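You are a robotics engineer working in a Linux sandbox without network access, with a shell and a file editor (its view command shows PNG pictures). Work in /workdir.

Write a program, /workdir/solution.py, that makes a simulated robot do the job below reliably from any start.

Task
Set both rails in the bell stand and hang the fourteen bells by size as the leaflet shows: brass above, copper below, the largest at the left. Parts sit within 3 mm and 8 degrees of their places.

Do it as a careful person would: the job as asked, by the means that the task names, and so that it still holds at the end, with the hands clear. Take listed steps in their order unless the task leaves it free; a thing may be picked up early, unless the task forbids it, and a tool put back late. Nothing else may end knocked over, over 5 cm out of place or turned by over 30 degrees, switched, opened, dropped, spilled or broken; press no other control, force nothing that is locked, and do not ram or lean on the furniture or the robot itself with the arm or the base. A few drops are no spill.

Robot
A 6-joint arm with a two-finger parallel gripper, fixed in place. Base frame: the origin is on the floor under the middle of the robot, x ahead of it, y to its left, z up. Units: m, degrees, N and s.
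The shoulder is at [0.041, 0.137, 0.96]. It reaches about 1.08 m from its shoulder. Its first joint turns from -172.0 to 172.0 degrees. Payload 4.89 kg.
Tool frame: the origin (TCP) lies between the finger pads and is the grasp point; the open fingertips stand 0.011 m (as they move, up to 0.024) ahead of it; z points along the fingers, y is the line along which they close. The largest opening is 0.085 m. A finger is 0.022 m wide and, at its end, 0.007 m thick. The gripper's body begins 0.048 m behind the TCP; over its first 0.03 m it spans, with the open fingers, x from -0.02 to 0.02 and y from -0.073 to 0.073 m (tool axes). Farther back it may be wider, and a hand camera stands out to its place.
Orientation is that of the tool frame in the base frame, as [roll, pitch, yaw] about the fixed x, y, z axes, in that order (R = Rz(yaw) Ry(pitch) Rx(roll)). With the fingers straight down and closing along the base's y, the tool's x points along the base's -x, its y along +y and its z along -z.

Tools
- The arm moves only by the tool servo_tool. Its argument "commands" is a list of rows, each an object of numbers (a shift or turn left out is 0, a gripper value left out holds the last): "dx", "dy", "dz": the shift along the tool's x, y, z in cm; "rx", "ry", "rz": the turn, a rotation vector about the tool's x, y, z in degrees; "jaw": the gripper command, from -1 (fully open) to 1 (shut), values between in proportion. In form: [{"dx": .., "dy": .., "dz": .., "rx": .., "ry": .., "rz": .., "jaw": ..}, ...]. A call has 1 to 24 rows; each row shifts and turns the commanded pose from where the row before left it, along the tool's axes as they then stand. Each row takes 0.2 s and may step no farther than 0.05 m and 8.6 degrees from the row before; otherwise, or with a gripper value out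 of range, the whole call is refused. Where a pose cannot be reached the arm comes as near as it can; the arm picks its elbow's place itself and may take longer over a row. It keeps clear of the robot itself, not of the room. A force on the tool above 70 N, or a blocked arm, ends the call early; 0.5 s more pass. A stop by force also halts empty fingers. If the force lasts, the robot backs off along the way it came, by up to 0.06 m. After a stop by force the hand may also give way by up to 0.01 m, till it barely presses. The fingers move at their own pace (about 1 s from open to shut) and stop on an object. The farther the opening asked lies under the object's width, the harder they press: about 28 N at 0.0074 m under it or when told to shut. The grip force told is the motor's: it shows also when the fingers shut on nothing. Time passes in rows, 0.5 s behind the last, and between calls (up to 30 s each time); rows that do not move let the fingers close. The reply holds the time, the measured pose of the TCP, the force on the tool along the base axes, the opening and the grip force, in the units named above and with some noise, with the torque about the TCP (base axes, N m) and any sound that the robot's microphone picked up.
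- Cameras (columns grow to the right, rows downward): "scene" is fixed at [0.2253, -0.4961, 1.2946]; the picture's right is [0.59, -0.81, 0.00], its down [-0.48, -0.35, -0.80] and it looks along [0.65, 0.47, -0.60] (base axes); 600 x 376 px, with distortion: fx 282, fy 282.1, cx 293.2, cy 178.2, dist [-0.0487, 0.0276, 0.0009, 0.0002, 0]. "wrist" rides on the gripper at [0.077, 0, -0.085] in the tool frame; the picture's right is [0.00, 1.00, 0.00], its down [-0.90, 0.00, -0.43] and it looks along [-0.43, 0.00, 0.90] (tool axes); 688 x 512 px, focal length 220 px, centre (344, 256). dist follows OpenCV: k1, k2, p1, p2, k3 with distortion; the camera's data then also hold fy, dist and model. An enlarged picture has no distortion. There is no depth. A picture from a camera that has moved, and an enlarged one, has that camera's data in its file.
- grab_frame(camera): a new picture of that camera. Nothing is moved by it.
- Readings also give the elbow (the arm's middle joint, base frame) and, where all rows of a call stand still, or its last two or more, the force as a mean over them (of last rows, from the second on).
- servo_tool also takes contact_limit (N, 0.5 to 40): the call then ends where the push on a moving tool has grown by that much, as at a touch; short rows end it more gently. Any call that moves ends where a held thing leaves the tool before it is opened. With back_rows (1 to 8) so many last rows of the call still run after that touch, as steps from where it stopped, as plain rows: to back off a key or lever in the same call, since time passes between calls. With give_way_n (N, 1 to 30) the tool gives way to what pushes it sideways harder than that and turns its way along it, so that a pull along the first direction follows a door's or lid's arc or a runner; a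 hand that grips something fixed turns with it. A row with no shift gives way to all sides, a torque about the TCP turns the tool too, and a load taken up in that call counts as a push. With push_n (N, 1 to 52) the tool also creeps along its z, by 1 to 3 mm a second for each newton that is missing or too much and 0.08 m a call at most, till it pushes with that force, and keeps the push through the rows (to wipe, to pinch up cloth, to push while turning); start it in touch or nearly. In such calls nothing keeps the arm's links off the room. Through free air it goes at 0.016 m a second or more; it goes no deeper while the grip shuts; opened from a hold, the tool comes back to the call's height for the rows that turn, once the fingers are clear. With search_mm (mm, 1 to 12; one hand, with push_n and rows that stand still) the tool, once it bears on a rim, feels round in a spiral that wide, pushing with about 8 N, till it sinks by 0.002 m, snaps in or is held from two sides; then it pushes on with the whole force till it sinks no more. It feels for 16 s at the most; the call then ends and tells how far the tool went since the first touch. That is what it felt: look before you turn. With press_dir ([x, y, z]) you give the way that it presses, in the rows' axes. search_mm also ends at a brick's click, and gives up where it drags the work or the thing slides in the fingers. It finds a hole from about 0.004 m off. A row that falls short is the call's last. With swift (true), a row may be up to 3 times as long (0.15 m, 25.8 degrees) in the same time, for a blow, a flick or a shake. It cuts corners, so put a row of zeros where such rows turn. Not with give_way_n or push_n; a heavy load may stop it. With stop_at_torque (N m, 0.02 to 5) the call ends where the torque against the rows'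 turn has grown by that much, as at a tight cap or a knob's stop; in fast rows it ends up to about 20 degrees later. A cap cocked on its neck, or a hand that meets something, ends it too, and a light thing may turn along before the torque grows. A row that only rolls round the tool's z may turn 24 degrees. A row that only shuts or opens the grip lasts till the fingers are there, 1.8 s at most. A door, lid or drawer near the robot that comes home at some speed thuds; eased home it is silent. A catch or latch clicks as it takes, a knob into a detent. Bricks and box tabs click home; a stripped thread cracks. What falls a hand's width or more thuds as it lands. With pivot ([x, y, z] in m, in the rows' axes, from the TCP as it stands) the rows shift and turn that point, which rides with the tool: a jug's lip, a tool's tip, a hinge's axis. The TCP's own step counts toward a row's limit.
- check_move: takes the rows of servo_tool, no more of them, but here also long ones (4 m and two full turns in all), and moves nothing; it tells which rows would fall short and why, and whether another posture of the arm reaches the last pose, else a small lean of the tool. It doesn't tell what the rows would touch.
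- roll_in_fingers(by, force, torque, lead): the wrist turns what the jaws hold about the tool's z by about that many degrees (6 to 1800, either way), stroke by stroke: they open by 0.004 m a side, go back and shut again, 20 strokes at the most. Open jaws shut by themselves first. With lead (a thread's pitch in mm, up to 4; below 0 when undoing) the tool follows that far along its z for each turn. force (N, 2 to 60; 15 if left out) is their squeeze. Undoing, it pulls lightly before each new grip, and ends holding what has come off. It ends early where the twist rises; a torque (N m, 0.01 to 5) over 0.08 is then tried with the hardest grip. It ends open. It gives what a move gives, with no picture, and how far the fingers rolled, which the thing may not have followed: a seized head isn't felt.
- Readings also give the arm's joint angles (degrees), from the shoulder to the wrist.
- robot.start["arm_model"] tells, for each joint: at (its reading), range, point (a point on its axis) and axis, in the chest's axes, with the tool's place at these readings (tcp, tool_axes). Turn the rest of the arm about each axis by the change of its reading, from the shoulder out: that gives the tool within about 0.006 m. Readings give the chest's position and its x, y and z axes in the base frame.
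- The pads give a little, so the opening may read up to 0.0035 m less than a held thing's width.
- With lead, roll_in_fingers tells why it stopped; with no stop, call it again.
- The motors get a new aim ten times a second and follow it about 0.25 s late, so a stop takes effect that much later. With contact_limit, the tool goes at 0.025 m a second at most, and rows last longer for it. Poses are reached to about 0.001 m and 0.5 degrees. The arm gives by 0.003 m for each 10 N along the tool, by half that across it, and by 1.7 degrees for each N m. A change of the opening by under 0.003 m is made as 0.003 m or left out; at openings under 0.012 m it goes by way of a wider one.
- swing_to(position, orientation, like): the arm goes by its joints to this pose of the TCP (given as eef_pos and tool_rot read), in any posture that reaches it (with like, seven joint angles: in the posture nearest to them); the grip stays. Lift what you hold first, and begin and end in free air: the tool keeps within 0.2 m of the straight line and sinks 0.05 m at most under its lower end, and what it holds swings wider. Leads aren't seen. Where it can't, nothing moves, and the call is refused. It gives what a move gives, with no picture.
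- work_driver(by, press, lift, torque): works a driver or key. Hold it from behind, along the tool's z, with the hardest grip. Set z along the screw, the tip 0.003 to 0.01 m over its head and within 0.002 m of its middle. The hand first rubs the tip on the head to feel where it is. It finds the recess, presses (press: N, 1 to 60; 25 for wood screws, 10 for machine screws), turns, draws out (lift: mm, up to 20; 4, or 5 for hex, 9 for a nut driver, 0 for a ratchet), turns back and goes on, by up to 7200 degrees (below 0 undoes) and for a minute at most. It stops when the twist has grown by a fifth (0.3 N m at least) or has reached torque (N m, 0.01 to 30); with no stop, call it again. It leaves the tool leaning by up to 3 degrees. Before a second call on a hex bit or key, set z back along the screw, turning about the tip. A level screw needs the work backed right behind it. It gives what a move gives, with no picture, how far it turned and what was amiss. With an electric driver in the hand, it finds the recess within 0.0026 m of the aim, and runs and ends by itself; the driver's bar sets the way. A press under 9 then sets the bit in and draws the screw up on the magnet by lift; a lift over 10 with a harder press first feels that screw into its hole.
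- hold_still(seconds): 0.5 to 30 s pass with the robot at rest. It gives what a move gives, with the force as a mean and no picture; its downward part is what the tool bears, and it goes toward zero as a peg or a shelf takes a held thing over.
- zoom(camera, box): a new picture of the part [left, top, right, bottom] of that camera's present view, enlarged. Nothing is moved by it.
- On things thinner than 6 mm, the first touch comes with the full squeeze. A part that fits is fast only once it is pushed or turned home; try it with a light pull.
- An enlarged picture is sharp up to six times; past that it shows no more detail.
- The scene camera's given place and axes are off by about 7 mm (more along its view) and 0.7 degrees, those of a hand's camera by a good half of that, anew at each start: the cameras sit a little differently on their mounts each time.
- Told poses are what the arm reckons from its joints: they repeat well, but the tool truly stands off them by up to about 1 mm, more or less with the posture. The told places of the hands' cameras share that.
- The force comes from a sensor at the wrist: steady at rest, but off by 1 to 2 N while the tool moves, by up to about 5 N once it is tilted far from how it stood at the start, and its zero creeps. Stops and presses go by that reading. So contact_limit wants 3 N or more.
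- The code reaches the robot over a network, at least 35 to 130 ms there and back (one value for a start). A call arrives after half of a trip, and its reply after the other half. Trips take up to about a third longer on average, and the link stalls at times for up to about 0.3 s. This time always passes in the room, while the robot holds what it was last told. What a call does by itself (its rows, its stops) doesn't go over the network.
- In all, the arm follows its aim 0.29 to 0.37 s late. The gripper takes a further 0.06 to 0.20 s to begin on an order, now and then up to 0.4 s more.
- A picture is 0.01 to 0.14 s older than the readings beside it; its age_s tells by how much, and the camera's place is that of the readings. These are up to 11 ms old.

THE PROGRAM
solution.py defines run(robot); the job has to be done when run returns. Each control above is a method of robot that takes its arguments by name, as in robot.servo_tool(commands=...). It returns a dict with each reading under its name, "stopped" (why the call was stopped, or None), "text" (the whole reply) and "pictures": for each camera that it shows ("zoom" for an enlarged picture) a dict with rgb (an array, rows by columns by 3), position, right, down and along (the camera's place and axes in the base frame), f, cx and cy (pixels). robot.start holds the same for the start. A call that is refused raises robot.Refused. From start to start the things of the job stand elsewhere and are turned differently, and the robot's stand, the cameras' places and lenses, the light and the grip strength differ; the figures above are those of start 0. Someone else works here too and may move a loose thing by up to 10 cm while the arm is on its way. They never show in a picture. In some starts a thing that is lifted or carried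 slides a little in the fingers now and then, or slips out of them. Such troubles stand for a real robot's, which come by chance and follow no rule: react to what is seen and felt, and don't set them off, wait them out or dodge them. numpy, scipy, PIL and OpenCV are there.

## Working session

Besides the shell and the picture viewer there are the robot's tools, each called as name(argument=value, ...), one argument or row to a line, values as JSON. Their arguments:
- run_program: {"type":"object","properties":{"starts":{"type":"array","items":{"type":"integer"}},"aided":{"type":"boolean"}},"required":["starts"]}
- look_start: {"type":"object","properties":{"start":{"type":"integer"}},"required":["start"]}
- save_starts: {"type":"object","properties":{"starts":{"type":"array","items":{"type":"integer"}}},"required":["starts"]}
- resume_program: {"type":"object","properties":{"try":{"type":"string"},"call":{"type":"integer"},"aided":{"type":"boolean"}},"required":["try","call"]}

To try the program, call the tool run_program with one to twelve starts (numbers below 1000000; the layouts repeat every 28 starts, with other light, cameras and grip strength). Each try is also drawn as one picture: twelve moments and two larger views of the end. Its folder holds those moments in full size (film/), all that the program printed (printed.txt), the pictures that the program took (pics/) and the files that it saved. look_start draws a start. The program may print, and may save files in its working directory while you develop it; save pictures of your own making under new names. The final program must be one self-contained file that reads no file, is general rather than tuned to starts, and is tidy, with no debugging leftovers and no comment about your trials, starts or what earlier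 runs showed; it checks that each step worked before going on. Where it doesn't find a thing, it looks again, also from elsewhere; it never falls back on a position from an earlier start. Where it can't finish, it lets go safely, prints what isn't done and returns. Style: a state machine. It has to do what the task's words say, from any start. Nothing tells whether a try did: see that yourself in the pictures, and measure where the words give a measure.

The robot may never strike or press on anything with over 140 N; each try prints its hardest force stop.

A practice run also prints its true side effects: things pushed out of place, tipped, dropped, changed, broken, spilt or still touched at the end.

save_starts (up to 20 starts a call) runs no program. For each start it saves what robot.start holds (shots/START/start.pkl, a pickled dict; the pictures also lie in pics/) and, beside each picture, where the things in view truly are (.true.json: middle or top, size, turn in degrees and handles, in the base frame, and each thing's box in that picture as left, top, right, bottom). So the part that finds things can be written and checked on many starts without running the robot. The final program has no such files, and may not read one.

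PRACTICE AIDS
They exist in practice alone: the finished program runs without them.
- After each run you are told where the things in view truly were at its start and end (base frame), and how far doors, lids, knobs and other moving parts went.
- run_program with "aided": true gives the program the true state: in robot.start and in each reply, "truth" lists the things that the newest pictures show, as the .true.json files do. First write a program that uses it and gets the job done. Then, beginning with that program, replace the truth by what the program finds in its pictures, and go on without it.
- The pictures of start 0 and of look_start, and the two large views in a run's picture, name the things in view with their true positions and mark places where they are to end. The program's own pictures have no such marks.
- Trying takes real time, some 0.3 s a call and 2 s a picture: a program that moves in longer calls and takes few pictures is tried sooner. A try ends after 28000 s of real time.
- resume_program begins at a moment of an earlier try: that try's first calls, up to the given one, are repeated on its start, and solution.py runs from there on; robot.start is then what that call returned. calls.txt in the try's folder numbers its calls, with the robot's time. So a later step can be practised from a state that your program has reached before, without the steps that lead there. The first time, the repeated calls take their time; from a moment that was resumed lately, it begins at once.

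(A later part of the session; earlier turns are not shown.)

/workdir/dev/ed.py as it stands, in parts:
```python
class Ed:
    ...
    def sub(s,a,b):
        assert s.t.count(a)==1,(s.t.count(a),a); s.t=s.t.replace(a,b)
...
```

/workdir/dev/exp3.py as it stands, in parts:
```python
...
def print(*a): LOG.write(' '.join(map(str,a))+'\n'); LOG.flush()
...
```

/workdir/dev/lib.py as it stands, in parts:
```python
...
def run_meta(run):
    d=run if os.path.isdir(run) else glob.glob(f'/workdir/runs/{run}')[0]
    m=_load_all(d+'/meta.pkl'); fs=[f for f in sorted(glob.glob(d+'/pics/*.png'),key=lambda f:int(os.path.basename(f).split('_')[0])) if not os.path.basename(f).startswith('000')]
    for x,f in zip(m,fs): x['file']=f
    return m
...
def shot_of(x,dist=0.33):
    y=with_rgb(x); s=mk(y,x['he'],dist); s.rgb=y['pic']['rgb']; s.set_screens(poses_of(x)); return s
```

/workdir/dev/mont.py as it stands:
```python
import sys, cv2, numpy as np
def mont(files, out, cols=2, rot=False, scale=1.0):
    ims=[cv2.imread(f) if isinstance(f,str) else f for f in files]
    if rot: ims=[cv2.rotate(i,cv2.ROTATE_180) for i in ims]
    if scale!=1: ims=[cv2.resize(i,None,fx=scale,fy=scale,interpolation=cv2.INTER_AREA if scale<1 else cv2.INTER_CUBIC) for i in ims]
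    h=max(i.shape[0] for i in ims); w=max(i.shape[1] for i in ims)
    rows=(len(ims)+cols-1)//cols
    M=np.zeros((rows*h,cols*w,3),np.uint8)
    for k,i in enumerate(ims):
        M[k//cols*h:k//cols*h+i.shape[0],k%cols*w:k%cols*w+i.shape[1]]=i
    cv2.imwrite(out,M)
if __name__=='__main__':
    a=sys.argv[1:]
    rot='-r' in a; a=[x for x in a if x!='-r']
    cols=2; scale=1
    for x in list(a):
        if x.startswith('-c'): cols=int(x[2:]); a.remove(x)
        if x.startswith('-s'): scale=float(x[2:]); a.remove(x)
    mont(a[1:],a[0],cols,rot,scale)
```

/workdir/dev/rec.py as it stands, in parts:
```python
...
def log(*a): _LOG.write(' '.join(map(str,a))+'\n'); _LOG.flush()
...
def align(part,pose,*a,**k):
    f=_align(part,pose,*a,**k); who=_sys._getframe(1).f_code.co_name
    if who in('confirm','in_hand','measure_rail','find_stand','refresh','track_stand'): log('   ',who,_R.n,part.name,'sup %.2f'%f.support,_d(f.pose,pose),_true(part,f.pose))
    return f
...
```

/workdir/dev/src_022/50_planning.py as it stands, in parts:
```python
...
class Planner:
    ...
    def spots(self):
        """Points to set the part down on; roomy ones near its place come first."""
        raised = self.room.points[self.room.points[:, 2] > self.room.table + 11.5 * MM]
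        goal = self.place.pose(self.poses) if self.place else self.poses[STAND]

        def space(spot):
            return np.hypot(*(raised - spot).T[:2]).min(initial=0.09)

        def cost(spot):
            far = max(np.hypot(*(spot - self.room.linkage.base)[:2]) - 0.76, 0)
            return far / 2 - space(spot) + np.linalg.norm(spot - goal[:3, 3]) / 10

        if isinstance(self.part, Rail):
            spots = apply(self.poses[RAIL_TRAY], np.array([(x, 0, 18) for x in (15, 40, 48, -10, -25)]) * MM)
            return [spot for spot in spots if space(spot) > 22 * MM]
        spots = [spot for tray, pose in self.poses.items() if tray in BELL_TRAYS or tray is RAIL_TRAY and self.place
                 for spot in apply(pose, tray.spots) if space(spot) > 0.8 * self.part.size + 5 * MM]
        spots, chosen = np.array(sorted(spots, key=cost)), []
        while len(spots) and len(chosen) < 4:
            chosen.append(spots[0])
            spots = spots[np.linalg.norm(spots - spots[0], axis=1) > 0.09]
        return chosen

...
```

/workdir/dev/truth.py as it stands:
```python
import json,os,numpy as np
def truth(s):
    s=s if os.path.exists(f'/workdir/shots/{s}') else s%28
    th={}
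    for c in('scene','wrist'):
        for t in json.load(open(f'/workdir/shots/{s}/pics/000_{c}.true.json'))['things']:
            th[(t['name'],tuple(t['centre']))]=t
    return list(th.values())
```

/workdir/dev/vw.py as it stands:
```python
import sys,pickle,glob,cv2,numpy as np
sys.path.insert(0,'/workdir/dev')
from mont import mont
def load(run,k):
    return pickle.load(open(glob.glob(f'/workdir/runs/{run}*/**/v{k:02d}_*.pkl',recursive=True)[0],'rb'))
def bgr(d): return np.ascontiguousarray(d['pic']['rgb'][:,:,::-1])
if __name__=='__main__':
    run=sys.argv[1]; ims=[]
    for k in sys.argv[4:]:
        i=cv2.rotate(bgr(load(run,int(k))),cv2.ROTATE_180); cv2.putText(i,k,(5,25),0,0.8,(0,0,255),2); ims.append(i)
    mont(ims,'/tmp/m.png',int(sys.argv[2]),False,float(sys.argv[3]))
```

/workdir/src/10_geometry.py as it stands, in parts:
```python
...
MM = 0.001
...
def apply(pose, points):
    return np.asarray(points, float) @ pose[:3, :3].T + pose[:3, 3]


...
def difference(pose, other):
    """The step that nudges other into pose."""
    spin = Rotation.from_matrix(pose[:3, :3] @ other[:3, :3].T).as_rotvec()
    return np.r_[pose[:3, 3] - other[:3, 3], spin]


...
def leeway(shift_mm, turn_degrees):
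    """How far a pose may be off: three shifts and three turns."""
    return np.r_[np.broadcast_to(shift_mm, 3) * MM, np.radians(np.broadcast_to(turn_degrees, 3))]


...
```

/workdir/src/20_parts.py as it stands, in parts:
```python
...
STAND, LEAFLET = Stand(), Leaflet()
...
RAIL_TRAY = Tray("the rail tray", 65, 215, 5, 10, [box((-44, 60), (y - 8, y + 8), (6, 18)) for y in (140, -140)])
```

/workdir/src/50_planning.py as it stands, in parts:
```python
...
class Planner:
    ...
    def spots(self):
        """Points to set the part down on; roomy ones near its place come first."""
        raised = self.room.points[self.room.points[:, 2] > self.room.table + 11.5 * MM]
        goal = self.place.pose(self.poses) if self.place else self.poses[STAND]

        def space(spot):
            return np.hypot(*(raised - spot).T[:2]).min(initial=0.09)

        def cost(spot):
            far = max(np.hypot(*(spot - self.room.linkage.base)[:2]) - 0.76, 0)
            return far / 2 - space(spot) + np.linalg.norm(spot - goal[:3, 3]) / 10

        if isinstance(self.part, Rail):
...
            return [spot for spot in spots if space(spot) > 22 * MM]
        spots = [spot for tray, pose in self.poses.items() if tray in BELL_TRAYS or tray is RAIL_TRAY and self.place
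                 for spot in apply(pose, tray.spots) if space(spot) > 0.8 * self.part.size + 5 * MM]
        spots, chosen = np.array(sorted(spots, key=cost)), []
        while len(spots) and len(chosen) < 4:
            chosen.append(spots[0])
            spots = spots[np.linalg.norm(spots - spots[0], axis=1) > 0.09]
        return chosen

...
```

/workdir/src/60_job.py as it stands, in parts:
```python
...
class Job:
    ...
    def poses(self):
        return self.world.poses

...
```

```bash
cd /workdir && PYTHONPATH=dev python - <<'E'
from ed import Ed
with Ed('src/50_planning.py') as e:
    e.sub('''            spots = apply(self.poses[RAIL_TRAY], np.array([(x, 0, 18) for x in (15, 40, 48, -10, -25)]) * MM)
            return [spot for spot in spots if space(spot) > 22 * MM]
''','''            on_battens = np.array([(x, 0, 18) for x in (15, 40, 48, -10, -25)]) * MM
            spots = apply(self.poses[RAIL_TRAY], on_battens) if RAIL_TRAY in self.poses else []
            return [spot for spot in spots if space(spot) > 22 * MM]
''')
E
cat > dev/st.sh <<'E'
#!/bin/sh
python /workdir/dev/story.py "$@" | sed 's/| [bc][0-9]@[0-9]* HUNG //g; s/| rail@[0-9]* SEATED SEATED//g; s/| None@0 SURVEY//; s/REVIEW\( ok\)\{14\}/R/' | cut -c1-500
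E
chmod +x dev/st.sh; dev/build.sh
```

```text
2052 solution.py
```

run_program(
  starts=[112,113,114,115,116,117,118,119,120,121,122,123],
)

```text
start 112: the program ran to its end; ended at 675 s after 357 calls; force stops 0; side effects: none; picture: runs/024_start112/film.png
truly, at the start (base frame, m): bell stand middle [0.735, 0.04, 0.845], turned -90.0 degrees; hook rail middle [0.505, 0.039, 0.769], turned -88.0 degrees; hook rail middle [0.565, 0.041, 0.769], turned -88.0 degrees; brass cone bell middle [0.6, 0.459, 0.779], turned 66.0 degrees; brass cone bell middle [0.551, 0.336, 0.778], turned 46.0 degrees; brass cone bell middle [0.744, 0.46, 0.776], turned -99.0 degrees; brass cone bell middle [0.637, 0.33, 0.774], turned -163.0 degrees; brass cone bell middle [0.681, 0.395, 0.772], turned -96.0 degrees; brass cone bell middle [0.73, 0.335, 0.77], turned -96.0 degrees; brass cone bell middle [0.534, 0.434, 0.768], turned 93.0 degrees; copper cow bell middle [0.735, -0.367, 0.779], turned -90.0 degrees; copper cow bell middle [0.559, -0.265, 0.777], turned -98.0 degrees; copper cow bell middle [0.639, -0.283, 0.775], turned -87.0 degrees; copper cow bell middle [0.693, -0.306, 0.773], turned -62.0 degrees; copper cow bell middle [0.746, -0.275, 0.771], turned -76.0 degrees; copper cow bell middle [0.54, -0.357, 0.769], turned -90.0 degrees
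truly, at the end (base frame, m): bell stand middle [0.735, 0.04, 0.845], turned -90.0 degrees; hook rail middle [0.702, 0.04, 0.836], turned -90.0 degrees; hook rail middle [0.767, 0.041, 0.936], turned -90.0 degrees; brass cone bell middle [0.76, 0.209, 0.902], turned -90.0 degrees; brass cone bell middle [0.76, 0.152, 0.904], turned -90.0 degrees; brass cone bell middle [0.76, 0.096, 0.906], turned -90.0 degrees; brass cone bell middle [0.76, 0.04, 0.908], turned -91.0 degrees; brass cone bell middle [0.76, -0.016, 0.91], turned 91.0 degrees; brass cone bell middle [0.76, -0.071, 0.912], turned 90.0 degrees; brass cone bell middle [0.76, -0.127, 0.914], turned -90.0 degrees; copper cow bell middle [0.695, 0.208, 0.803], turned 90.0 degrees; copper cow bell middle [0.695, 0.152, 0.805], turned -91.0 degrees; copper cow bell middle [0.694, 0.096, 0.807], turned -90.0 degrees; copper cow bell middle [0.694, 0.04, 0.809], turned -91.0 degrees; copper cow bell middle [0.694, -0.016, 0.811], turned -91.0 degrees; copper cow bell middle [0.694, -0.071, 0.812], turned 91.0 degrees
Both rails are set and all fourteen bells hang.

start 113: the program ran to its end; ended at 852 s after 480 calls; force stops 0; side effects: none; picture: runs/024_start113/film.png
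truly, at the start (base frame, m): bell stand middle [0.799, -0.024, 0.845], turned -91.0 degrees; hook rail middle [0.557, -0.011, 0.769], turned -93.0 degrees; hook rail middle [0.617, -0.014, 0.769], turned -93.0 degrees; brass cone bell middle [0.711, 0.426, 0.779], turned 46.0 degrees; brass cone bell middle [0.599, 0.313, 0.778], turned -89.0 degrees; brass cone bell middle [0.791, 0.417, 0.776], turned -89.0 degrees; brass cone bell middle [0.674, 0.327, 0.774], turned 7.0 degrees; brass cone bell middle [0.738, 0.361, 0.772], turned -89.0 degrees; brass cone bell middle [0.762, 0.282, 0.77], turned -135.0 degrees; brass cone bell middle [0.58, 0.424, 0.768], turned -126.0 degrees; copper cow bell middle [0.76, -0.421, 0.779], turned 149.0 degrees; copper cow bell middle [0.607, -0.3, 0.777], turned 92.0 degrees; copper cow bell middle [0.669, -0.285, 0.775], turned 12.0 degrees; copper cow bell middle [0.73, -0.362, 0.773], turned -90.0 degrees; copper cow bell middle [0.785, -0.346, 0.771], turned 113.0 degrees; copper cow bell middle [0.573, -0.421, 0.769], turned -123.0 degrees
truly, at the end (base frame, m): bell stand middle [0.803, -0.025, 0.845], turned -90.0 degrees; hook rail middle [0.77, -0.025, 0.836], turned -90.0 degrees; hook rail middle [0.835, -0.024, 0.936], turned -90.0 degrees; brass cone bell middle [0.827, 0.144, 0.902], turned -89.0 degrees; brass cone bell middle [0.827, 0.088, 0.904], turned -90.0 degrees; brass cone bell middle [0.827, 0.032, 0.906], turned -90.0 degrees; brass cone bell middle [0.828, -0.024, 0.908], turned -91.0 degrees; brass cone bell middle [0.828, -0.08, 0.91], turned 90.0 degrees; brass cone bell middle [0.828, -0.136, 0.912], turned -91.0 degrees; brass cone bell middle [0.828, -0.192, 0.913], turned 90.0 degrees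; copper cow bell middle [0.762, 0.143, 0.803], turned 90.0 degrees; copper cow bell middle [0.762, 0.087, 0.805], turned 89.0 degrees; copper cow bell middle [0.762, 0.031, 0.807], turned -88.0 degrees; copper cow bell middle [0.763, -0.025, 0.809], turned -89.0 degrees; copper cow bell middle [0.763, -0.081, 0.811], turned 90.0 degrees; copper cow bell middle [0.763, -0.137, 0.812], turned -90.0 degrees
PICK: the arm met something on its way
Both rails are set and all fourteen bells hang.

start 114: the program ran to its end; ended at 666 s after 358 calls; force stops 0; side effects: none; picture: runs/024_start114/film.png
truly, at the start (base frame, m): bell stand middle [0.791, -0.099, 0.845], turned -94.0 degrees; hook rail middle [0.567, -0.089, 0.769], turned -88.0 degrees; hook rail middle [0.627, -0.088, 0.769], turned -88.0 degrees; brass cone bell middle [0.666, 0.315, 0.779], turned -92.0 degrees; brass cone bell middle [0.596, 0.215, 0.778], turned -71.0 degrees; brass cone bell middle [0.794, 0.303, 0.776], turned -38.0 degrees; brass cone bell middle [0.663, 0.179, 0.774], turned 54.0 degrees; brass cone bell middle [0.718, 0.253, 0.772], turned -92.0 degrees; brass cone bell middle [0.772, 0.196, 0.77], turned -92.0 degrees; brass cone bell middle [0.58, 0.303, 0.768], turned -92.0 degrees; copper cow bell middle [0.788, -0.525, 0.779], turned -55.0 degrees; copper cow bell middle [0.594, -0.422, 0.777], turned -88.0 degrees; copper cow bell middle [0.653, -0.396, 0.775], turned -28.0 degrees; copper cow bell middle [0.722, -0.492, 0.773], turned -168.0 degrees; copper cow bell middle [0.813, -0.435, 0.771], turned -107.0 degrees; copper cow bell middle [0.597, -0.512, 0.769], turned -88.0 degrees
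truly, at the end (base frame, m): bell stand middle [0.791, -0.099, 0.845], turned -94.0 degrees; hook rail middle [0.759, -0.096, 0.836], turned -94.0 degrees; hook rail middle [0.823, -0.1, 0.936], turned -94.0 degrees; brass cone bell middle [0.828, 0.068, 0.902], turned -94.0 degrees; brass cone bell middle [0.825, 0.012, 0.904], turned -94.0 degrees; brass cone bell middle [0.819, -0.044, 0.906], turned 85.0 degrees; brass cone bell middle [0.816, -0.1, 0.908], turned 85.0 degrees; brass cone bell middle [0.812, -0.156, 0.91], turned -94.0 degrees; brass cone bell middle [0.808, -0.211, 0.912], turned -94.0 degrees; brass cone bell middle [0.804, -0.267, 0.914], turned 85.0 degrees; copper cow bell middle [0.764, 0.072, 0.803], turned -94.0 degrees; copper cow bell middle [0.759, 0.016, 0.805], turned -93.0 degrees; copper cow bell middle [0.755, -0.04, 0.807], turned -95.0 degrees; copper cow bell middle [0.751, -0.096, 0.809], turned -95.0 degrees; copper cow bell middle [0.747, -0.151, 0.811], turned -95.0 degrees; copper cow bell middle [0.743, -0.207, 0.812], turned -95.0 degrees
Both rails are set and all fourteen bells hang.

start 115: the program ran to its end; ended at 628 s after 357 calls; force stops 0; side effects: none; picture: runs/024_start115/film.png
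truly, at the start (base frame, m): bell stand middle [0.792, -0.052, 0.845], turned -88.0 degrees; hook rail middle [0.561, -0.075, 0.769], turned -89.0 degrees; hook rail middle [0.621, -0.074, 0.769], turned -89.0 degrees; brass cone bell middle [0.671, 0.363, 0.779], turned -84.0 degrees; brass cone bell middle [0.597, 0.25, 0.778], turned -84.0 degrees; brass cone bell middle [0.786, 0.343, 0.776], turned 73.0 degrees; brass cone bell middle [0.668, 0.259, 0.774], turned -173.0 degrees; brass cone bell middle [0.731, 0.309, 0.772], turned -84.0 degrees; brass cone bell middle [0.766, 0.241, 0.77], turned 146.0 degrees; brass cone bell middle [0.588, 0.339, 0.768], turned -84.0 degrees; copper cow bell middle [0.785, -0.467, 0.779], turned -90.0 degrees; copper cow bell middle [0.61, -0.384, 0.777], turned -102.0 degrees; copper cow bell middle [0.674, -0.378, 0.775], turned -179.0 degrees; copper cow bell middle [0.73, -0.412, 0.773], turned -90.0 degrees; copper cow bell middle [0.785, -0.357, 0.771], turned -90.0 degrees; copper cow bell middle [0.611, -0.459, 0.769], turned -71.0 degrees
truly, at the end (base frame, m): bell stand middle [0.792, -0.052, 0.845], turned -88.0 degrees; hook rail middle [0.759, -0.053, 0.836], turned -88.0 degrees; hook rail middle [0.824, -0.052, 0.936], turned -88.0 degrees; brass cone bell middle [0.813, 0.116, 0.902], turned -88.0 degrees; brass cone bell middle [0.814, 0.06, 0.904], turned -88.0 degrees; brass cone bell middle [0.815, 0.004, 0.906], turned -89.0 degrees; brass cone bell middle [0.817, -0.052, 0.908], turned 90.0 degrees; brass cone bell middle [0.818, -0.108, 0.91], turned -88.0 degrees; brass cone bell middle [0.82, -0.164, 0.912], turned -88.0 degrees; brass cone bell middle [0.822, -0.22, 0.914], turned -88.0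 degrees; copper cow bell middle [0.747, 0.114, 0.803], turned -87.0 degrees; copper cow bell middle [0.748, 0.059, 0.805], turned -87.0 degrees; copper cow bell middle [0.75, 0.003, 0.807], turned 92.0 degrees; copper cow bell middle [0.751, -0.053, 0.809], turned -88.0 degrees; copper cow bell middle [0.753, -0.109, 0.811], turned -88.0 degrees; copper cow bell middle [0.755, -0.165, 0.813], turned -88.0 degrees
Both rails are set and all fourteen bells hang.

start 116: the program ran to its end; ended at 632 s after 362 calls; force stops 0; side effects: none; picture: runs/024_start116/film.png
truly, at the start (base frame, m): bell stand middle [0.948, -0.017, 0.845], turned -86.0 degrees; hook rail middle [0.703, -0.019, 0.769], turned -89.0 degrees; hook rail middle [0.763, -0.019, 0.769], turned -89.0 degrees; brass cone bell middle [0.811, 0.404, 0.779], turned -178.0 degrees; brass cone bell middle [0.753, 0.292, 0.778], turned -88.0 degrees; brass cone bell middle [0.957, 0.403, 0.776], turned -114.0 degrees; brass cone bell middle [0.838, 0.28, 0.774], turned -88.0 degrees; brass cone bell middle [0.891, 0.342, 0.772], turned -88.0 degrees; brass cone bell middle [0.919, 0.288, 0.77], turned 113.0 degrees; brass cone bell middle [0.729, 0.368, 0.768], turned 129.0 degrees; copper cow bell middle [0.938, -0.417, 0.779], turned -90.0 degrees; copper cow bell middle [0.776, -0.32, 0.777], turned 167.0 degrees; copper cow bell middle [0.851, -0.302, 0.775], turned -142.0 degrees; copper cow bell middle [0.887, -0.372, 0.773], turned 127.0 degrees; copper cow bell middle [0.958, -0.345, 0.771], turned 158.0 degrees; copper cow bell middle [0.743, -0.409, 0.769], turned -90.0 degrees
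truly, at the end (base frame, m): bell stand middle [0.947, -0.017, 0.845], turned -86.0 degrees; hook rail middle [0.915, -0.02, 0.836], turned -86.0 degrees; hook rail middle [0.98, -0.015, 0.936], turned -86.0 degrees; brass cone bell middle [0.962, 0.152, 0.902], turned 94.0 degrees; brass cone bell middle [0.965, 0.096, 0.904], turned -87.0 degrees; brass cone bell middle [0.968, 0.041, 0.906], turned -86.0 degrees; brass cone bell middle [0.972, -0.015, 0.908], turned -86.0 degrees; brass cone bell middle [0.977, -0.071, 0.91], turned -87.0 degrees; brass cone bell middle [0.98, -0.127, 0.912], turned 94.0 degrees; brass cone bell middle [0.984, -0.183, 0.914], turned 93.0 degrees; copper cow bell middle [0.897, 0.148, 0.803], turned -87.0 degrees; copper cow bell middle [0.9, 0.092, 0.805], turned 96.0 degrees; copper cow bell middle [0.903, 0.036, 0.807], turned -88.0 degrees; copper cow bell middle [0.907, -0.02, 0.809], turned 95.0 degrees; copper cow bell middle [0.91, -0.076, 0.811], turned 94.0 degrees; copper cow bell middle [0.914, -0.132, 0.812], turned 94.0 degrees
Both rails are set and all fourteen bells hang.

start 117: the program ran to its end; ended at 678 s after 375 calls; force stops 0; side effects: none; picture: runs/024_start117/film.png
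truly, at the start (base frame, m): bell stand middle [0.935, -0.01, 0.845], turned -90.0 degrees; hook rail middle [0.716, -0.019, 0.769], turned -87.0 degrees; hook rail middle [0.776, -0.017, 0.769], turned -87.0 degrees; brass cone bell middle [0.825, 0.402, 0.779], turned -90.0 degrees; brass cone bell middle [0.74, 0.297, 0.778], turned -90.0 degrees; brass cone bell middle [0.938, 0.415, 0.776], turned 33.0 degrees; brass cone bell middle [0.825, 0.282, 0.774], turned -90.0 degrees; brass cone bell middle [0.88, 0.342, 0.772], turned -90.0 degrees; brass cone bell middle [0.935, 0.287, 0.77], turned -90.0 degrees; brass cone bell middle [0.74, 0.387, 0.768], turned -90.0 degrees; copper cow bell middle [0.926, -0.411, 0.779], turned -73.0 degrees; copper cow bell middle [0.712, -0.345, 0.777], turned -83.0 degrees; copper cow bell middle [0.772, -0.309, 0.775], turned -26.0 degrees; copper cow bell middle [0.856, -0.372, 0.773], turned -83.0 degrees; copper cow bell middle [0.926, -0.31, 0.771], turned 173.0 degrees; copper cow bell middle [0.743, -0.419, 0.769], turned -88.0 degrees
truly, at the end (base frame, m): bell stand middle [0.935, -0.01, 0.845], turned -90.0 degrees; hook rail middle [0.902, -0.01, 0.836], turned -90.0 degrees; hook rail middle [0.967, -0.011, 0.936], turned -90.0 degrees; brass cone bell middle [0.959, 0.158, 0.902], turned -95.0 degrees; brass cone bell middle [0.96, 0.101, 0.904], turned -90.0 degrees; brass cone bell middle [0.96, 0.045, 0.906], turned 89.0 degrees; brass cone bell middle [0.961, -0.011, 0.908], turned -91.0 degrees; brass cone bell middle [0.961, -0.067, 0.91], turned -90.0 degrees; brass cone bell middle [0.96, -0.123, 0.912], turned -89.0 degrees; brass cone bell middle [0.959, -0.179, 0.913], turned 91.0 degrees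; copper cow bell middle [0.894, 0.158, 0.803], turned -91.0 degrees; copper cow bell middle [0.895, 0.102, 0.805], turned 89.0 degrees; copper cow bell middle [0.894, 0.046, 0.807], turned -89.0 degrees; copper cow bell middle [0.894, -0.01, 0.809], turned -90.0 degrees; copper cow bell middle [0.894, -0.066, 0.811], turned 90.0 degrees; copper cow bell middle [0.895, -0.122, 0.813], turned -89.0 degrees
Both rails are set and all fourteen bells hang.

start 118: the program ran to its end; ended at 680 s after 380 calls; force stops 0; side effects: none; picture: runs/024_start118/film.png
truly, at the start (base frame, m): bell stand middle [0.885, 0.04, 0.845], turned -90.0 degrees; hook rail middle [0.636, 0.007, 0.76], turned -94.0 degrees; hook rail middle [0.727, 0.04, 0.769], turned -90.0 degrees; brass cone bell middle [0.789, 0.463, 0.779], turned 164.0 degrees; brass cone bell middle [0.705, 0.37, 0.778], turned -42.0 degrees; brass cone bell middle [0.962, 0.422, 0.77], turned -169.0 degrees; brass cone bell middle [0.775, 0.332, 0.774], turned -90.0 degrees; brass cone bell middle [0.83, 0.392, 0.772], turned -90.0 degrees; brass cone bell middle [0.885, 0.337, 0.77], turned -90.0 degrees; brass cone bell middle [0.666, 0.446, 0.768], turned -180.0 degrees; copper cow bell middle [0.885, -0.367, 0.779], turned -90.0 degrees; copper cow bell middle [0.675, -0.281, 0.777], turned 149.0 degrees; copper cow bell middle [0.751, -0.267, 0.775], turned -40.0 degrees; copper cow bell middle [0.83, -0.312, 0.773], turned -90.0 degrees; copper cow bell middle [0.908, -0.283, 0.771], turned -10.0 degrees; copper cow bell middle [0.666, -0.35, 0.769], turned 44.0 degrees
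truly, at the end (base frame, m): bell stand middle [0.885, 0.04, 0.845], turned -90.0 degrees; hook rail middle [0.917, 0.04, 0.936], turned -90.0 degrees; hook rail middle [0.852, 0.04, 0.836], turned -90.0 degrees; brass cone bell middle [0.909, 0.208, 0.902], turned 90.0 degrees; brass cone bell middle [0.909, 0.152, 0.904], turned -92.0 degrees; brass cone bell middle [0.909, 0.096, 0.906], turned 89.0 degrees; brass cone bell middle [0.909, 0.04, 0.908], turned 89.0 degrees; brass cone bell middle [0.91, -0.016, 0.91], turned -90.0 degrees; brass cone bell middle [0.91, -0.072, 0.912], turned -90.0 degrees; brass cone bell middle [0.91, -0.128, 0.914], turned 90.0 degrees; copper cow bell middle [0.845, 0.208, 0.803], turned -90.0 degrees; copper cow bell middle [0.845, 0.152, 0.805], turned -90.0 degrees; copper cow bell middle [0.844, 0.096, 0.807], turned -91.0 degrees; copper cow bell middle [0.845, 0.04, 0.809], turned -89.0 degrees; copper cow bell middle [0.845, -0.016, 0.811], turned -89.0 degrees; copper cow bell middle [0.844, -0.072, 0.812], turned 88.0 degrees
Both rails are set and all fourteen bells hang.

start 119: the program ran to its end; ended at 738 s after 394 calls; force stops 0; side effects: none; picture: runs/024_start119/film.png
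truly, at the start (base frame, m): bell stand middle [0.737, 0.051, 0.845], turned -89.0 degrees; hook rail middle [0.519, 0.03, 0.769], turned -94.0 degrees; hook rail middle [0.579, 0.026, 0.769], turned -94.0 degrees; brass cone bell middle [0.642, 0.441, 0.779], turned -49.0 degrees; brass cone bell middle [0.549, 0.325, 0.778], turned 55.0 degrees; brass cone bell middle [0.821, 0.446, 0.77], turned 179.0 degrees; brass cone bell middle [0.631, 0.35, 0.774], turned -120.0 degrees; brass cone bell middle [0.71, 0.393, 0.772], turned -3.0 degrees; brass cone bell middle [0.734, 0.347, 0.77], turned -89.0 degrees; brass cone bell middle [0.537, 0.443, 0.768], turned -89.0 degrees; copper cow bell middle [0.735, -0.367, 0.779], turned -90.0 degrees; copper cow bell middle [0.54, -0.267, 0.777], turned -90.0 degrees; copper cow bell middle [0.606, -0.256, 0.775], turned 95.0 degrees; copper cow bell middle [0.68, -0.312, 0.773], turned -90.0 degrees; copper cow bell middle [0.735, -0.257, 0.771], turned -90.0 degrees; copper cow bell middle [0.54, -0.357, 0.769], turned -90.0 degrees
truly, at the end (base frame, m): bell stand middle [0.737, 0.051, 0.845], turned -89.0 degrees; hook rail middle [0.704, 0.051, 0.836], turned -89.0 degrees; hook rail middle [0.769, 0.052, 0.936], turned -89.0 degrees; brass cone bell middle [0.76, 0.22, 0.902], turned -84.0 degrees; brass cone bell middle [0.76, 0.164, 0.904], turned -91.0 degrees; brass cone bell middle [0.761, 0.108, 0.906], turned 91.0 degrees; brass cone bell middle [0.762, 0.052, 0.908], turned 90.0 degrees; brass cone bell middle [0.763, -0.004, 0.91], turned 91.0 degrees; brass cone bell middle [0.764, -0.06, 0.912], turned 91.0 degrees; brass cone bell middle [0.764, -0.116, 0.914], turned 91.0 degrees; copper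 cow bell middle [0.695, 0.218, 0.803], turned -90.0 degrees; copper cow bell middle [0.695, 0.163, 0.805], turned 91.0 degrees; copper cow bell middle [0.696, 0.107, 0.807], turned 89.0 degrees; copper cow bell middle [0.696, 0.051, 0.809], turned -90.0 degrees; copper cow bell middle [0.698, -0.005, 0.811], turned -89.0 degrees; copper cow bell middle [0.697, -0.061, 0.813], turned 92.0 degrees
Both rails are set and all fourteen bells hang.

start 120: the program ran to its end; ended at 675 s after 366 calls; force stops 0; side effects: none; picture: runs/024_start120/film.png
truly, at the start (base frame, m): bell stand middle [0.835, -0.006, 0.845], turned -95.0 degrees; hook rail middle [0.592, -0.001, 0.769], turned -90.0 degrees; hook rail middle [0.652, 0.0, 0.769], turned -90.0 degrees; brass cone bell middle [0.725, 0.402, 0.779], turned -90.0 degrees; brass cone bell middle [0.66, 0.291, 0.778], turned 37.0 degrees; brass cone bell middle [0.813, 0.41, 0.776], turned 13.0 degrees; brass cone bell middle [0.725, 0.282, 0.774], turned -90.0 degrees; brass cone bell middle [0.78, 0.342, 0.772], turned -90.0 degrees; brass cone bell middle [0.835, 0.287, 0.77], turned -90.0 degrees; brass cone bell middle [0.64, 0.387, 0.768], turned -90.0 degrees; copper cow bell middle [0.808, -0.41, 0.779], turned -88.0 degrees; copper cow bell middle [0.61, -0.316, 0.777], turned -88.0 degrees; copper cow bell middle [0.73, -0.279, 0.775], turned 174.0 degrees; copper cow bell middle [0.751, -0.356, 0.773], turned -88.0 degrees; copper cow bell middle [0.82, -0.325, 0.771], turned -153.0 degrees; copper cow bell middle [0.613, -0.406, 0.769], turned -88.0 degrees
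truly, at the end (base frame, m): bell stand middle [0.835, -0.006, 0.845], turned -95.0 degrees; hook rail middle [0.803, -0.003, 0.836], turned -95.0 degrees; hook rail middle [0.867, -0.01, 0.936], turned -95.0 degrees; brass cone bell middle [0.876, 0.158, 0.902], turned 85.0 degrees; brass cone bell middle [0.87, 0.103, 0.904], turned -95.0 degrees; brass cone bell middle [0.865, 0.047, 0.906], turned -95.0 degrees; brass cone bell middle [0.861, -0.009, 0.908], turned -96.0 degrees; brass cone bell middle [0.855, -0.065, 0.91], turned -95.0 degrees; brass cone bell middle [0.85, -0.12, 0.912], turned -95.0 degrees; brass cone bell middle [0.846, -0.176, 0.914], turned 85.0 degrees; copper cow bell middle [0.81, 0.165, 0.803], turned -96.0 degrees; copper cow bell middle [0.804, 0.11, 0.805], turned 84.0 degrees; copper cow bell middle [0.799, 0.054, 0.807], turned 87.0 degrees; copper cow bell middle [0.795, -0.002, 0.809], turned -94.0 degrees; copper cow bell middle [0.79, -0.058, 0.811], turned 85.0 degrees; copper cow bell middle [0.785, -0.114, 0.812], turned 84.0 degrees
Both rails are set and all fourteen bells hang.

start 121: the program ran to its end; ended at 644 s after 351 calls; force stops 0; side effects: none; picture: runs/024_start121/film.png
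truly, at the start (base frame, m): bell stand middle [0.788, -0.053, 0.845], turned -92.0 degrees; hook rail middle [0.567, -0.057, 0.769], turned -88.0 degrees; hook rail middle [0.627, -0.055, 0.769], turned -88.0 degrees; brass cone bell middle [0.659, 0.362, 0.779], turned 80.0 degrees; brass cone bell middle [0.59, 0.247, 0.778], turned -90.0 degrees; brass cone bell middle [0.791, 0.313, 0.776], turned -64.0 degrees; brass cone bell middle [0.681, 0.24, 0.774], turned -4.0 degrees; brass cone bell middle [0.73, 0.292, 0.772], turned -90.0 degrees; brass cone bell middle [0.785, 0.237, 0.77], turned -90.0 degrees; brass cone bell middle [0.526, 0.315, 0.762], turned 151.0 degrees; copper cow bell middle [0.725, -0.484, 0.779], turned 164.0 degrees; copper cow bell middle [0.567, -0.369, 0.777], turned -93.0 degrees; copper cow bell middle [0.63, -0.36, 0.775], turned 50.0 degrees; copper cow bell middle [0.702, -0.408, 0.773], turned -5.0 degrees; copper cow bell middle [0.732, -0.344, 0.771], turned 68.0 degrees; copper cow bell middle [0.597, -0.45, 0.769], turned -28.0 degrees
truly, at the end (base frame, m): bell stand middle [0.788, -0.053, 0.845], turned -92.0 degrees; hook rail middle [0.756, -0.052, 0.836], turned -92.0 degrees; hook rail middle [0.821, -0.054, 0.936], turned -92.0 degrees; brass cone bell middle [0.819, 0.114, 0.902], turned -92.0 degrees; brass cone bell middle [0.818, 0.058, 0.904], turned -93.0 degrees; brass cone bell middle [0.815, 0.002, 0.906], turned -93.0 degrees; brass cone bell middle [0.814, -0.054, 0.908], turned 87.0 degrees; brass cone bell middle [0.812, -0.11, 0.91], turned -93.0 degrees; brass cone bell middle [0.811, -0.166, 0.912], turned -92.0 degrees; brass cone bell middle [0.808, -0.222, 0.913], turned -92.0 degrees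; copper cow bell middle [0.754, 0.116, 0.803], turned 88.0 degrees; copper cow bell middle [0.753, 0.06, 0.805], turned 88.0 degrees; copper cow bell middle [0.751, 0.004, 0.807], turned 88.0 degrees; copper cow bell middle [0.748, -0.052, 0.809], turned -93.0 degrees; copper cow bell middle [0.746, -0.108, 0.811], turned 88.0 degrees; copper cow bell middle [0.744, -0.164, 0.812], turned 88.0 degrees
Both rails are set and all fourteen bells hang.

start 122: the program ran to its end; ended at 654 s after 362 calls; force stops 0; side effects: none; picture: runs/024_start122/film.png
truly, at the start (base frame, m): bell stand middle [0.845, -0.002, 0.845], turned -92.0 degrees; hook rail middle [0.618, -0.018, 0.769], turned -88.0 degrees; hook rail middle [0.678, -0.015, 0.769], turned -88.0 degrees; brass cone bell middle [0.72, 0.389, 0.779], turned 175.0 degrees; brass cone bell middle [0.64, 0.321, 0.778], turned -94.0 degrees; brass cone bell middle [0.85, 0.405, 0.776], turned -162.0 degrees; brass cone bell middle [0.72, 0.318, 0.774], turned 56.0 degrees; brass cone bell middle [0.783, 0.356, 0.772], turned -94.0 degrees; brass cone bell middle [0.797, 0.298, 0.77], turned 159.0 degrees; brass cone bell middle [0.661, 0.393, 0.768], turned -138.0 degrees; copper cow bell middle [0.835, -0.417, 0.779], turned -90.0 degrees; copper cow bell middle [0.622, -0.323, 0.777], turned 35.0 degrees; copper cow bell middle [0.725, -0.302, 0.775], turned -90.0 degrees; copper cow bell middle [0.78, -0.362, 0.773], turned -90.0 degrees; copper cow bell middle [0.835, -0.307, 0.771], turned -90.0 degrees; copper cow bell middle [0.64, -0.407, 0.769], turned -90.0 degrees
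truly, at the end (base frame, m): bell stand middle [0.845, -0.002, 0.845], turned -92.0 degrees; hook rail middle [0.813, 0.0, 0.836], turned -92.0 degrees; hook rail middle [0.878, -0.003, 0.936], turned -92.0 degrees; brass cone bell middle [0.877, 0.165, 0.902], turned -92.0 degrees; brass cone bell middle [0.876, 0.109, 0.904], turned 87.0 degrees; brass cone bell middle [0.873, 0.053, 0.906], turned 88.0 degrees; brass cone bell middle [0.87, -0.003, 0.908], turned -92.0 degrees; brass cone bell middle [0.869, -0.059, 0.91], turned -92.0 degrees; brass cone bell middle [0.866, -0.115, 0.912], turned 87.0 degrees; brass cone bell middle [0.865, -0.171, 0.914], turned 89.0 degrees; copper cow bell middle [0.813, 0.168, 0.803], turned -93.0 degrees; copper cow bell middle [0.81, 0.113, 0.805], turned 88.0 degrees; copper cow bell middle [0.807, 0.057, 0.807], turned -93.0 degrees; copper cow bell middle [0.805, 0.001, 0.809], turned -92.0 degrees; copper cow bell middle [0.803, -0.055, 0.811], turned -92.0 degrees; copper cow bell middle [0.8, -0.111, 0.812], turned 87.0 degrees
Both rails are set and all fourteen bells hang.

start 123: the program ran to its end; ended at 633 s after 356 calls; force stops 0; side effects: none; picture: runs/024_start123/film.png
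truly, at the start (base frame, m): bell stand middle [0.785, 0.037, 0.845], turned -92.0 degrees; hook rail middle [0.566, 0.046, 0.769], turned -92.0 degrees; hook rail middle [0.626, 0.045, 0.769], turned -92.0 degrees; brass cone bell middle [0.68, 0.472, 0.779], turned 84.0 degrees; brass cone bell middle [0.584, 0.355, 0.778], turned -87.0 degrees; brass cone bell middle [0.875, 0.415, 0.77], turned -98.0 degrees; brass cone bell middle [0.654, 0.331, 0.774], turned -84.0 degrees; brass cone bell middle [0.721, 0.407, 0.772], turned -87.0 degrees; brass cone bell middle [0.766, 0.354, 0.77], turned 57.0 degrees; brass cone bell middle [0.561, 0.438, 0.768], turned -19.0 degrees; copper cow bell middle [0.774, -0.365, 0.779], turned -88.0 degrees; copper cow bell middle [0.575, -0.272, 0.777], turned -88.0 degrees; copper cow bell middle [0.634, -0.28, 0.775], turned 58.0 degrees; copper cow bell middle [0.717, -0.312, 0.773], turned -88.0 degrees; copper cow bell middle [0.755, -0.237, 0.771], turned 9.0 degrees; copper cow bell middle [0.612, -0.361, 0.769], turned 58.0 degrees
truly, at the end (base frame, m): bell stand middle [0.785, 0.037, 0.845], turned -92.0 degrees; hook rail middle [0.752, 0.038, 0.836], turned -92.0 degrees; hook rail middle [0.817, 0.036, 0.936], turned -92.0 degrees; brass cone bell middle [0.817, 0.204, 0.902], turned -92.0 degrees; brass cone bell middle [0.815, 0.148, 0.904], turned 87.0 degrees; brass cone bell middle [0.811, 0.092, 0.906], turned -94.0 degrees; brass cone bell middle [0.81, 0.036, 0.908], turned -94.0 degrees; brass cone bell middle [0.808, -0.02, 0.91], turned 88.0 degrees; brass cone bell middle [0.806, -0.075, 0.912], turned -93.0 degrees; brass cone bell middle [0.803, -0.131, 0.913], turned 88.0 degrees; copper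 cow bell middle [0.752, 0.206, 0.803], turned -93.0 degrees; copper cow bell middle [0.749, 0.151, 0.805], turned -91.0 degrees; copper cow bell middle [0.747, 0.095, 0.807], turned 88.0 degrees; copper cow bell middle [0.745, 0.039, 0.809], turned -93.0 degrees; copper cow bell middle [0.743, -0.017, 0.811], turned -92.0 degrees; copper cow bell middle [0.74, -0.073, 0.812], turned 88.0 degrees
Both rails are set and all fourteen bells hang.
```

```bash
cd /workdir && dev/st.sh 024
```

```text
024_start112   R
024_start113   | b7@188 P c LEFT ?198 (-219,-56,11) aside P c LEFT ?239 (-186,-169,10) P stuck | b7@379 P ?385 (-186,-169,10) aside LEFT ?406 (-187,-160,11) aside P c MOVED4,-1,0 H ok R
024_start114   | b1@76 P ?79 (-155,369,62u) HUNG R
024_start115   R
024_start116   REVIEW ok ok ok ok ok ok ok ok ok ok BAD ok ok ok ok
024_start117   | b7@187 P c H BAD HUNG REVIEW BAD BAD ok ok ok ok ok ok ok ok ok ok ok ok ok
024_start118   | b2@95 P ?98 (-125,358,59u) HUNG | b3@121 aside HUNG R
024_start119   | b2@94 P LEFT ?102 (-187,275,59u) HUNG | b6@185 P ?188 (-44,372,45u) HUNG | c3@272 P LEFT ?280 (-130,-309,52u) HUNG R
024_start120   | c1@209 P HUNG REVIEW BAD ok ok ok ok ok ok ok ok ok ok ok ok ok
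024_start121   R
024_start122   | b6@171 P ?174 (-13,370,42u) HUNG R
024_start123   R
```

```bash
cd /workdir && awk '/call 239 /{f=1} /call 28[0-9] /{f=0} f' runs/024_start113/log.txt | grep -v "refresh\|polish" | cut -c1-170 | head -16; echo ...; awk '/call 379 /{f=1} /^REVIEW/{f=0} f' runs/024_start113/log.txt | grep -v "refresh\|polish" | cut -c1-170 | head -44; grep -h "checked brass bell 1" runs/024_start11[79]/log.txt
```

```text
SEARCH brass bell 7 call 239 t 441.1 real 505 cpu 45
    on_table a bell tray 0.68 (0.6822 -0.3581 0.7391 | 0 0 0)
    searched brass bell 7 (0.6109 -0.1912 0.7499 | -178 75 -177)
PICK brass bell 7 call 251 t 458.5 real 530 cpu 53
   [call 252 t 466.4 stopped in row 15: the arm was blocked; the comm  [0.6204, -0.1908, 0.8099] [2.4, 0.3, 0.1] 0.0259 ]
    STUCK PICK the arm met something on its way
PICK copper bell 1 call 252 t 466.4 real 537 cpu 54
    confirm 255 copper bell 1 sup 0.63 [-0.5 -0.7 -0.1 | -0.2 -0.1 -0.7] 
    grasp cost 0.7 final True w 20.6/21.2 (0.0026 0.0000 -0.0060 | 0 -22 0) CARRY
CARRY copper bell 1 call 258 t 478.6 real 549 cpu 54
    track_stand 261 the stand sup 0.75 [0.4 -0.1 -0.6 | 0.0 0.0 -0.1] 
HANG copper bell 1 call 261 t 485.6 real 560 cpu 54
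    in_hand 262 copper bell 1 sup 0.66 [0.1 0.6 0.6 | -0.5 -0.7 0.3] 
    in_hand 264 copper bell 1 sup 0.71 [-0.0 0.1 -0.2 | 0.2 0.2 0.2] 
RELEASE copper bell 1 call 265 t 491.7 real 568 cpu 54
CHECK copper bell 1 call 267 t 495.4 real 571 cpu 54
...
PICK brass bell 7 call 379 t 680.2 real 786 cpu 59
    confirm 382 brass bell 7 sup 0.71 [-0.4 -0.4 -0.1 | -0.0 0.3 0.0] 
    grasp cost 3.2 final False w 34.3/24.2 (0.0044 0.0000 -0.0406 | 0 -60 0) CHOOSE
SEARCH brass bell 7 call 385 t 692.8 real 808 cpu 60
    on_table the rail tray 0.63 (0.5864 -0.0108 0.7397 | 0 0 -3)
    searched brass bell 7 (0.6108 -0.1911 0.7499 | -179 75 -177)
PICK brass bell 7 call 397 t 711.0 real 829 cpu 65
    confirm 399 brass bell 7 sup 0.73 [-0.6 -0.7 0.1 | 0.1 -0.1 -0.1] 
    grasp cost 3.3 final False w 24.5/24.2 (0.0064 -0.0000 -0.0392 | 0 75 180) CARRY
CARRY brass bell 7 call 402 t 725.8 real 842 cpu 66
SET_DOWN brass bell 7 call 402 t 725.8 real 842 cpu 66
    in_hand 403 brass bell 7 sup 0.79 [0.4 -0.0 0.1 | 1.7 -0.7 0.8] 
   [call 404 t 727.5 stopped in row 5: the held thing left the tool;   [0.5818, -0.1339, 0.8038] [2.7, -0.8, -0.2] 0.0 ]
SEARCH brass bell 7 call 406 t 731.2 real 847 cpu 66
    on_table the rail tray 0.64 (0.5866 -0.0109 0.7395 | 0 0 -3)
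    searched brass bell 7 (0.6102 -0.1822 0.7502 | 174 75 -157)
PICK brass bell 7 call 419 t 754.3 real 870 cpu 72
    confirm 422 brass bell 7 sup 0.72 [-0.3 -0.1 -0.1 | -0.2 0.3 -0.0] 
    grasp cost 3.2 final False w 24.5/24.2 (0.0044 0.0000 -0.0406 | 0 -60 0) CARRY
CARRY brass bell 7 call 425 t 768.1 real 881 cpu 73
SET_DOWN brass bell 7 call 425 t 768.1 real 881 cpu 73
    in_hand 426 brass bell 7 sup 0.71 [0.1 0.3 -2.2 | 0.2 -0.4 -0.6] 
    in_hand 428 brass bell 7 sup 0.73 [0.1 -0.0 0.1 | 0.1 -0.2 0.1] 
LOWER brass bell 7 call 429 t 773.0 real 887 cpu 73
   [call 430 t 776.9 stopped in row 17: the force on the tool changed  [0.6899, -0.3579, 0.7771] [-2.0, 0.1, 2.1] 0.0245 ]
PICK brass bell 7 call 438 t 788.1 real 902 cpu 75
    confirm 441 brass bell 7 sup 0.78 [-0.1 -0.0 0.0 | -0.1 -0.3 -0.2] 
    grasp cost 0.0 final True w 20.6/21.2 (0.0037 0.0000 -0.0088 | 0 -22 0) CARRY
CARRY brass bell 7 call 444 t 800.9 real 912 cpu 75
    track_stand 446 the stand sup 0.45 [1.1 0.1 0.2 | -0.0 0.0 0.2] 
    on_table the stand 0.53 (0.8015 -0.0233 0.7394 | 0 -0 0)
    FOLLOWED (0.8014 -0.0233 0.7394 | 0 -0 0)
HANG brass bell 7 call 453 t 812.2 real 927 cpu 77
    in_hand 454 brass bell 7 sup 0.78 [-0.2 0.1 0.1 | -0.0 -0.6 0.0] 
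    in_hand 456 brass bell 7 sup 0.77 [-0.1 0.0 0.0 | -0.1 -0.2 0.0] 
RELEASE brass bell 7 call 457 t 818.2 real 934 cpu 77
CHECK brass bell 7 call 459 t 821.5 real 937 cpu 77
    checked brass bell 7 (True, '[-0.3 -0.0 0.9 | 0.5 -0.7 -0.7]')
    checked brass bell 1 (True, '[-0.9 -0.1 1.2 | 1.4 0.2 -3.6]')
    checked brass bell 1 (False, '[-0.4 -0.3 0.9 | 1.5 -0.0 -7.9]')
    checked brass bell 1 (False, '[-1.1 -0.2 1.4 | 1.1 -0.2 -5.1]')
    checked brass bell 1 (True, '[-0.5 0.2 0.9 | 0.7 0.1 4.7]')
    checked brass bell 1 (True, '[-0.1 -0.0 0.9 | 0.3 -0.9 4.6]')
```

```bash
cd /workdir && python - <<'E'
import re,glob,numpy as np,collections
D=collections.defaultdict(list)
for f in glob.glob('runs/02[34]*/log.txt'):
    t=open(f).read().split('\nREVIEW')[0]
    for m in re.finditer(r"checked (\w+ bell \d) \(\w+, '\[(.*?)\]",t): D[m[1]].append([float(v) for v in m[2].replace('|','').split()])
for k in sorted(D):
    a=np.array(D[k]); print(k,len(a),a.mean(0).round(1),a.std(0).round(1),abs(a[:,5]).max())
E
sed -n 250,254p runs/024_start113/calls.txt; OMP_NUM_THREADS=1 python - <<'E'
exec(open('/workdir/dev/lib.py').read())
m=run_meta('024_start113')
for x in m:
    if x['call'] in (251,255,382,399,403,422): print(x['call'],x['last'])
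out=[]
for x in m:
    if 240<=x['call']<=262 or 370<=x['call']<=447:
        s=shot_of(x); P=x['poses'][0]
        f=align(STAND,P,[s],leeway((3,3,0.5),(0.01,0.01,1)),(4,3,1.5))
        if f.seen>0.15: out.append('%d:%.2f/%.1f %s'%(x['call'],f.support,f.seen,(difference(f.pose,P)[[0,1,5]]*(1000,1000,57)).round(1)))
print('\n'.join(out))
E
```

```text
brass bell 1 24 [-0.2  0.1  1.1  0.  -0.3  0.9] [0.5 0.2 0.2 0.5 0.4 1.4] 4.7
brass bell 2 24 [ 0.2 -0.   0.9 -0.1 -0.1 -0.1] [0.5 0.1 0.2 0.3 0.5 0.6] 1.6
brass bell 3 24 [-0.  -0.   0.8 -0.2 -0.3 -0.2] [0.4 0.1 0.2 0.5 0.6 0.6] 1.3
brass bell 4 24 [ 0.4 -0.   0.9 -0.1 -0.4 -0.7] [0.6 0.1 0.2 0.4 0.5 0.6] 2.0
brass bell 5 25 [ 0.2  0.   0.9 -0.  -0.2 -0.6] [0.5 0.1 0.2 0.4 0.8 1.4] 5.3
brass bell 6 24 [ 0.2  0.   1.   0.  -0.2 -0.4] [0.5 0.1 0.2 0.4 0.8 0.4] 1.1
brass bell 7 25 [ 0.3 -0.1  0.8  0.3 -0.4  0.1] [0.5 0.1 0.2 0.3 0.6 2.1] 10.1
copper bell 1 24 [-0.2 -0.3  0.7 -0.5 -0.1 -0.2] [0.5 0.4 0.3 0.4 0.6 0.6] 1.3
copper bell 2 24 [-0.3  0.2  0.6 -0.1  0.1 -0. ] [0.4 0.2 0.2 0.8 0.7 1.1] 2.2
copper bell 3 25 [-0.5  0.1  0.5 -0.1  0.7 -0. ] [0.4 0.2 0.2 0.6 0.8 1.6] 4.9
copper bell 4 24 [-0.5  0.   0.4  0.2  0.8 -0. ] [0.2 0.2 0.2 0.6 0.5 0.7] 1.5
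copper bell 5 25 [-0.5  0.2  0.6  0.   0.3 -0.1] [0.3 0.2 0.2 1.1 0.7 1.5] 6.6
copper bell 6 24 [-0.6  0.   0.7 -0.   0.6 -0.6] [0.3 0.1 0.2 0.6 0.7 0.9] 2.8
copper bell 7 25 [-0.3 -0.   0.6  0.  -0.  -0.5] [0.6 0.3 0.5 1.2 1.1 1.7] 8.6
250 458.5 s servo_tool
251 458.6 s zoom
252 466.4 s servo_tool
253 470.4 s servo_tool
254 471.9 s servo_tool
251 {'eef_pos': [0.5826, -0.2046, 0.8763], 'tool_rot': [-179.6, 22.3, -140.7], 'gripper_width': 0.0259, 'grip_force': 0.0, 'time': 458.5, 'joint angles': [-45.0, 16.6, 0.0, 117.4, 136.7, 67.8, -83.8], 'elbow': [0.151, -0.0811, 1.3669]}
255 {'eef_pos': [0.7489, -0.4403, 0.8579], 'tool_rot': [-179.8, 21.7, -120.6], 'gripper_width': 0.0339, 'grip_force': 0.1, 'time': 471.9, 'joint angles': [-48.2, 53.3, 0.0, 54.4, 101.2, 69.3, -108.7], 'elbow': [0.293, -0.249, 1.214]}
382 {'eef_pos': [0.6202, -0.191, 0.8053], 'tool_rot': [-179.2, -44.9, -178.8], 'gripper_width': 0.0343, 'grip_force': 0.0, 'time': 687.3, 'joint angles': [-24.4, 49.8, 0.0, 69.3, 77.4, 108.5, -18.8], 'elbow': [0.3591, -0.128, 1.234]}
399 {'eef_pos': [0.6068, -0.1913, 0.814], 'tool_rot': [-180.0, 30.2, 1.7], 'gripper_width': 0.0343, 'grip_force': 0.0, 'time': 718.8, 'joint angles': [-26.8, 39.2, 0.0, 85.1, 97.2, 103.9, 154.8], 'elbow': [0.3029, -0.115, 1.2889]}
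403 {'eef_pos': [0.5839, -0.1925, 0.8095], 'tool_rot': [179.5, 29.9, 1.5], 'gripper_width': 0.0245, 'grip_force': 36.7, 'time': 725.8, 'joint angles': [-27.7, 36.9, 0.0, 90.1, 100.6, 104.5, 154.1], 'elbow': [0.289, -0.1131, 1.3]}
422 {'eef_pos': [0.6196, -0.1793, 0.8062], 'tool_rot': [177.5, -44.8, -149.4], 'gripper_width': 0.0339, 'grip_force': 0.1, 'time': 761.4, 'joint angles': [-18.9, 45.4, 0.0, 79.5, 90.1, 120.5, -38.7], 'elbow': [0.348, -0.091, 1.2591]}
241:0.70/0.4 [ 0.2  0.5 -0.1]
243:0.63/0.3 [ 0.3  0.3 -0.2]
245:0.67/0.2 [ 0.3  0.1 -0.1]
261:0.71/0.2 [ 0.2 -0.1 -0. ]
377:0.67/0.3 [-0.6 -0.4  0.1]
379:0.66/0.2 [-0.4 -0.3  0. ]
387:0.31/0.2 [0.8 3.1 0.1]
389:0.47/0.2 [ 1.9 -0.1 -0.2]
391:0.62/0.3 [ 3.6 -0.6  1. ]
409:0.62/0.4 [ 3.7 -0.7  0.9]
446:0.45/0.4 [1.2 0.1 0.2]
```

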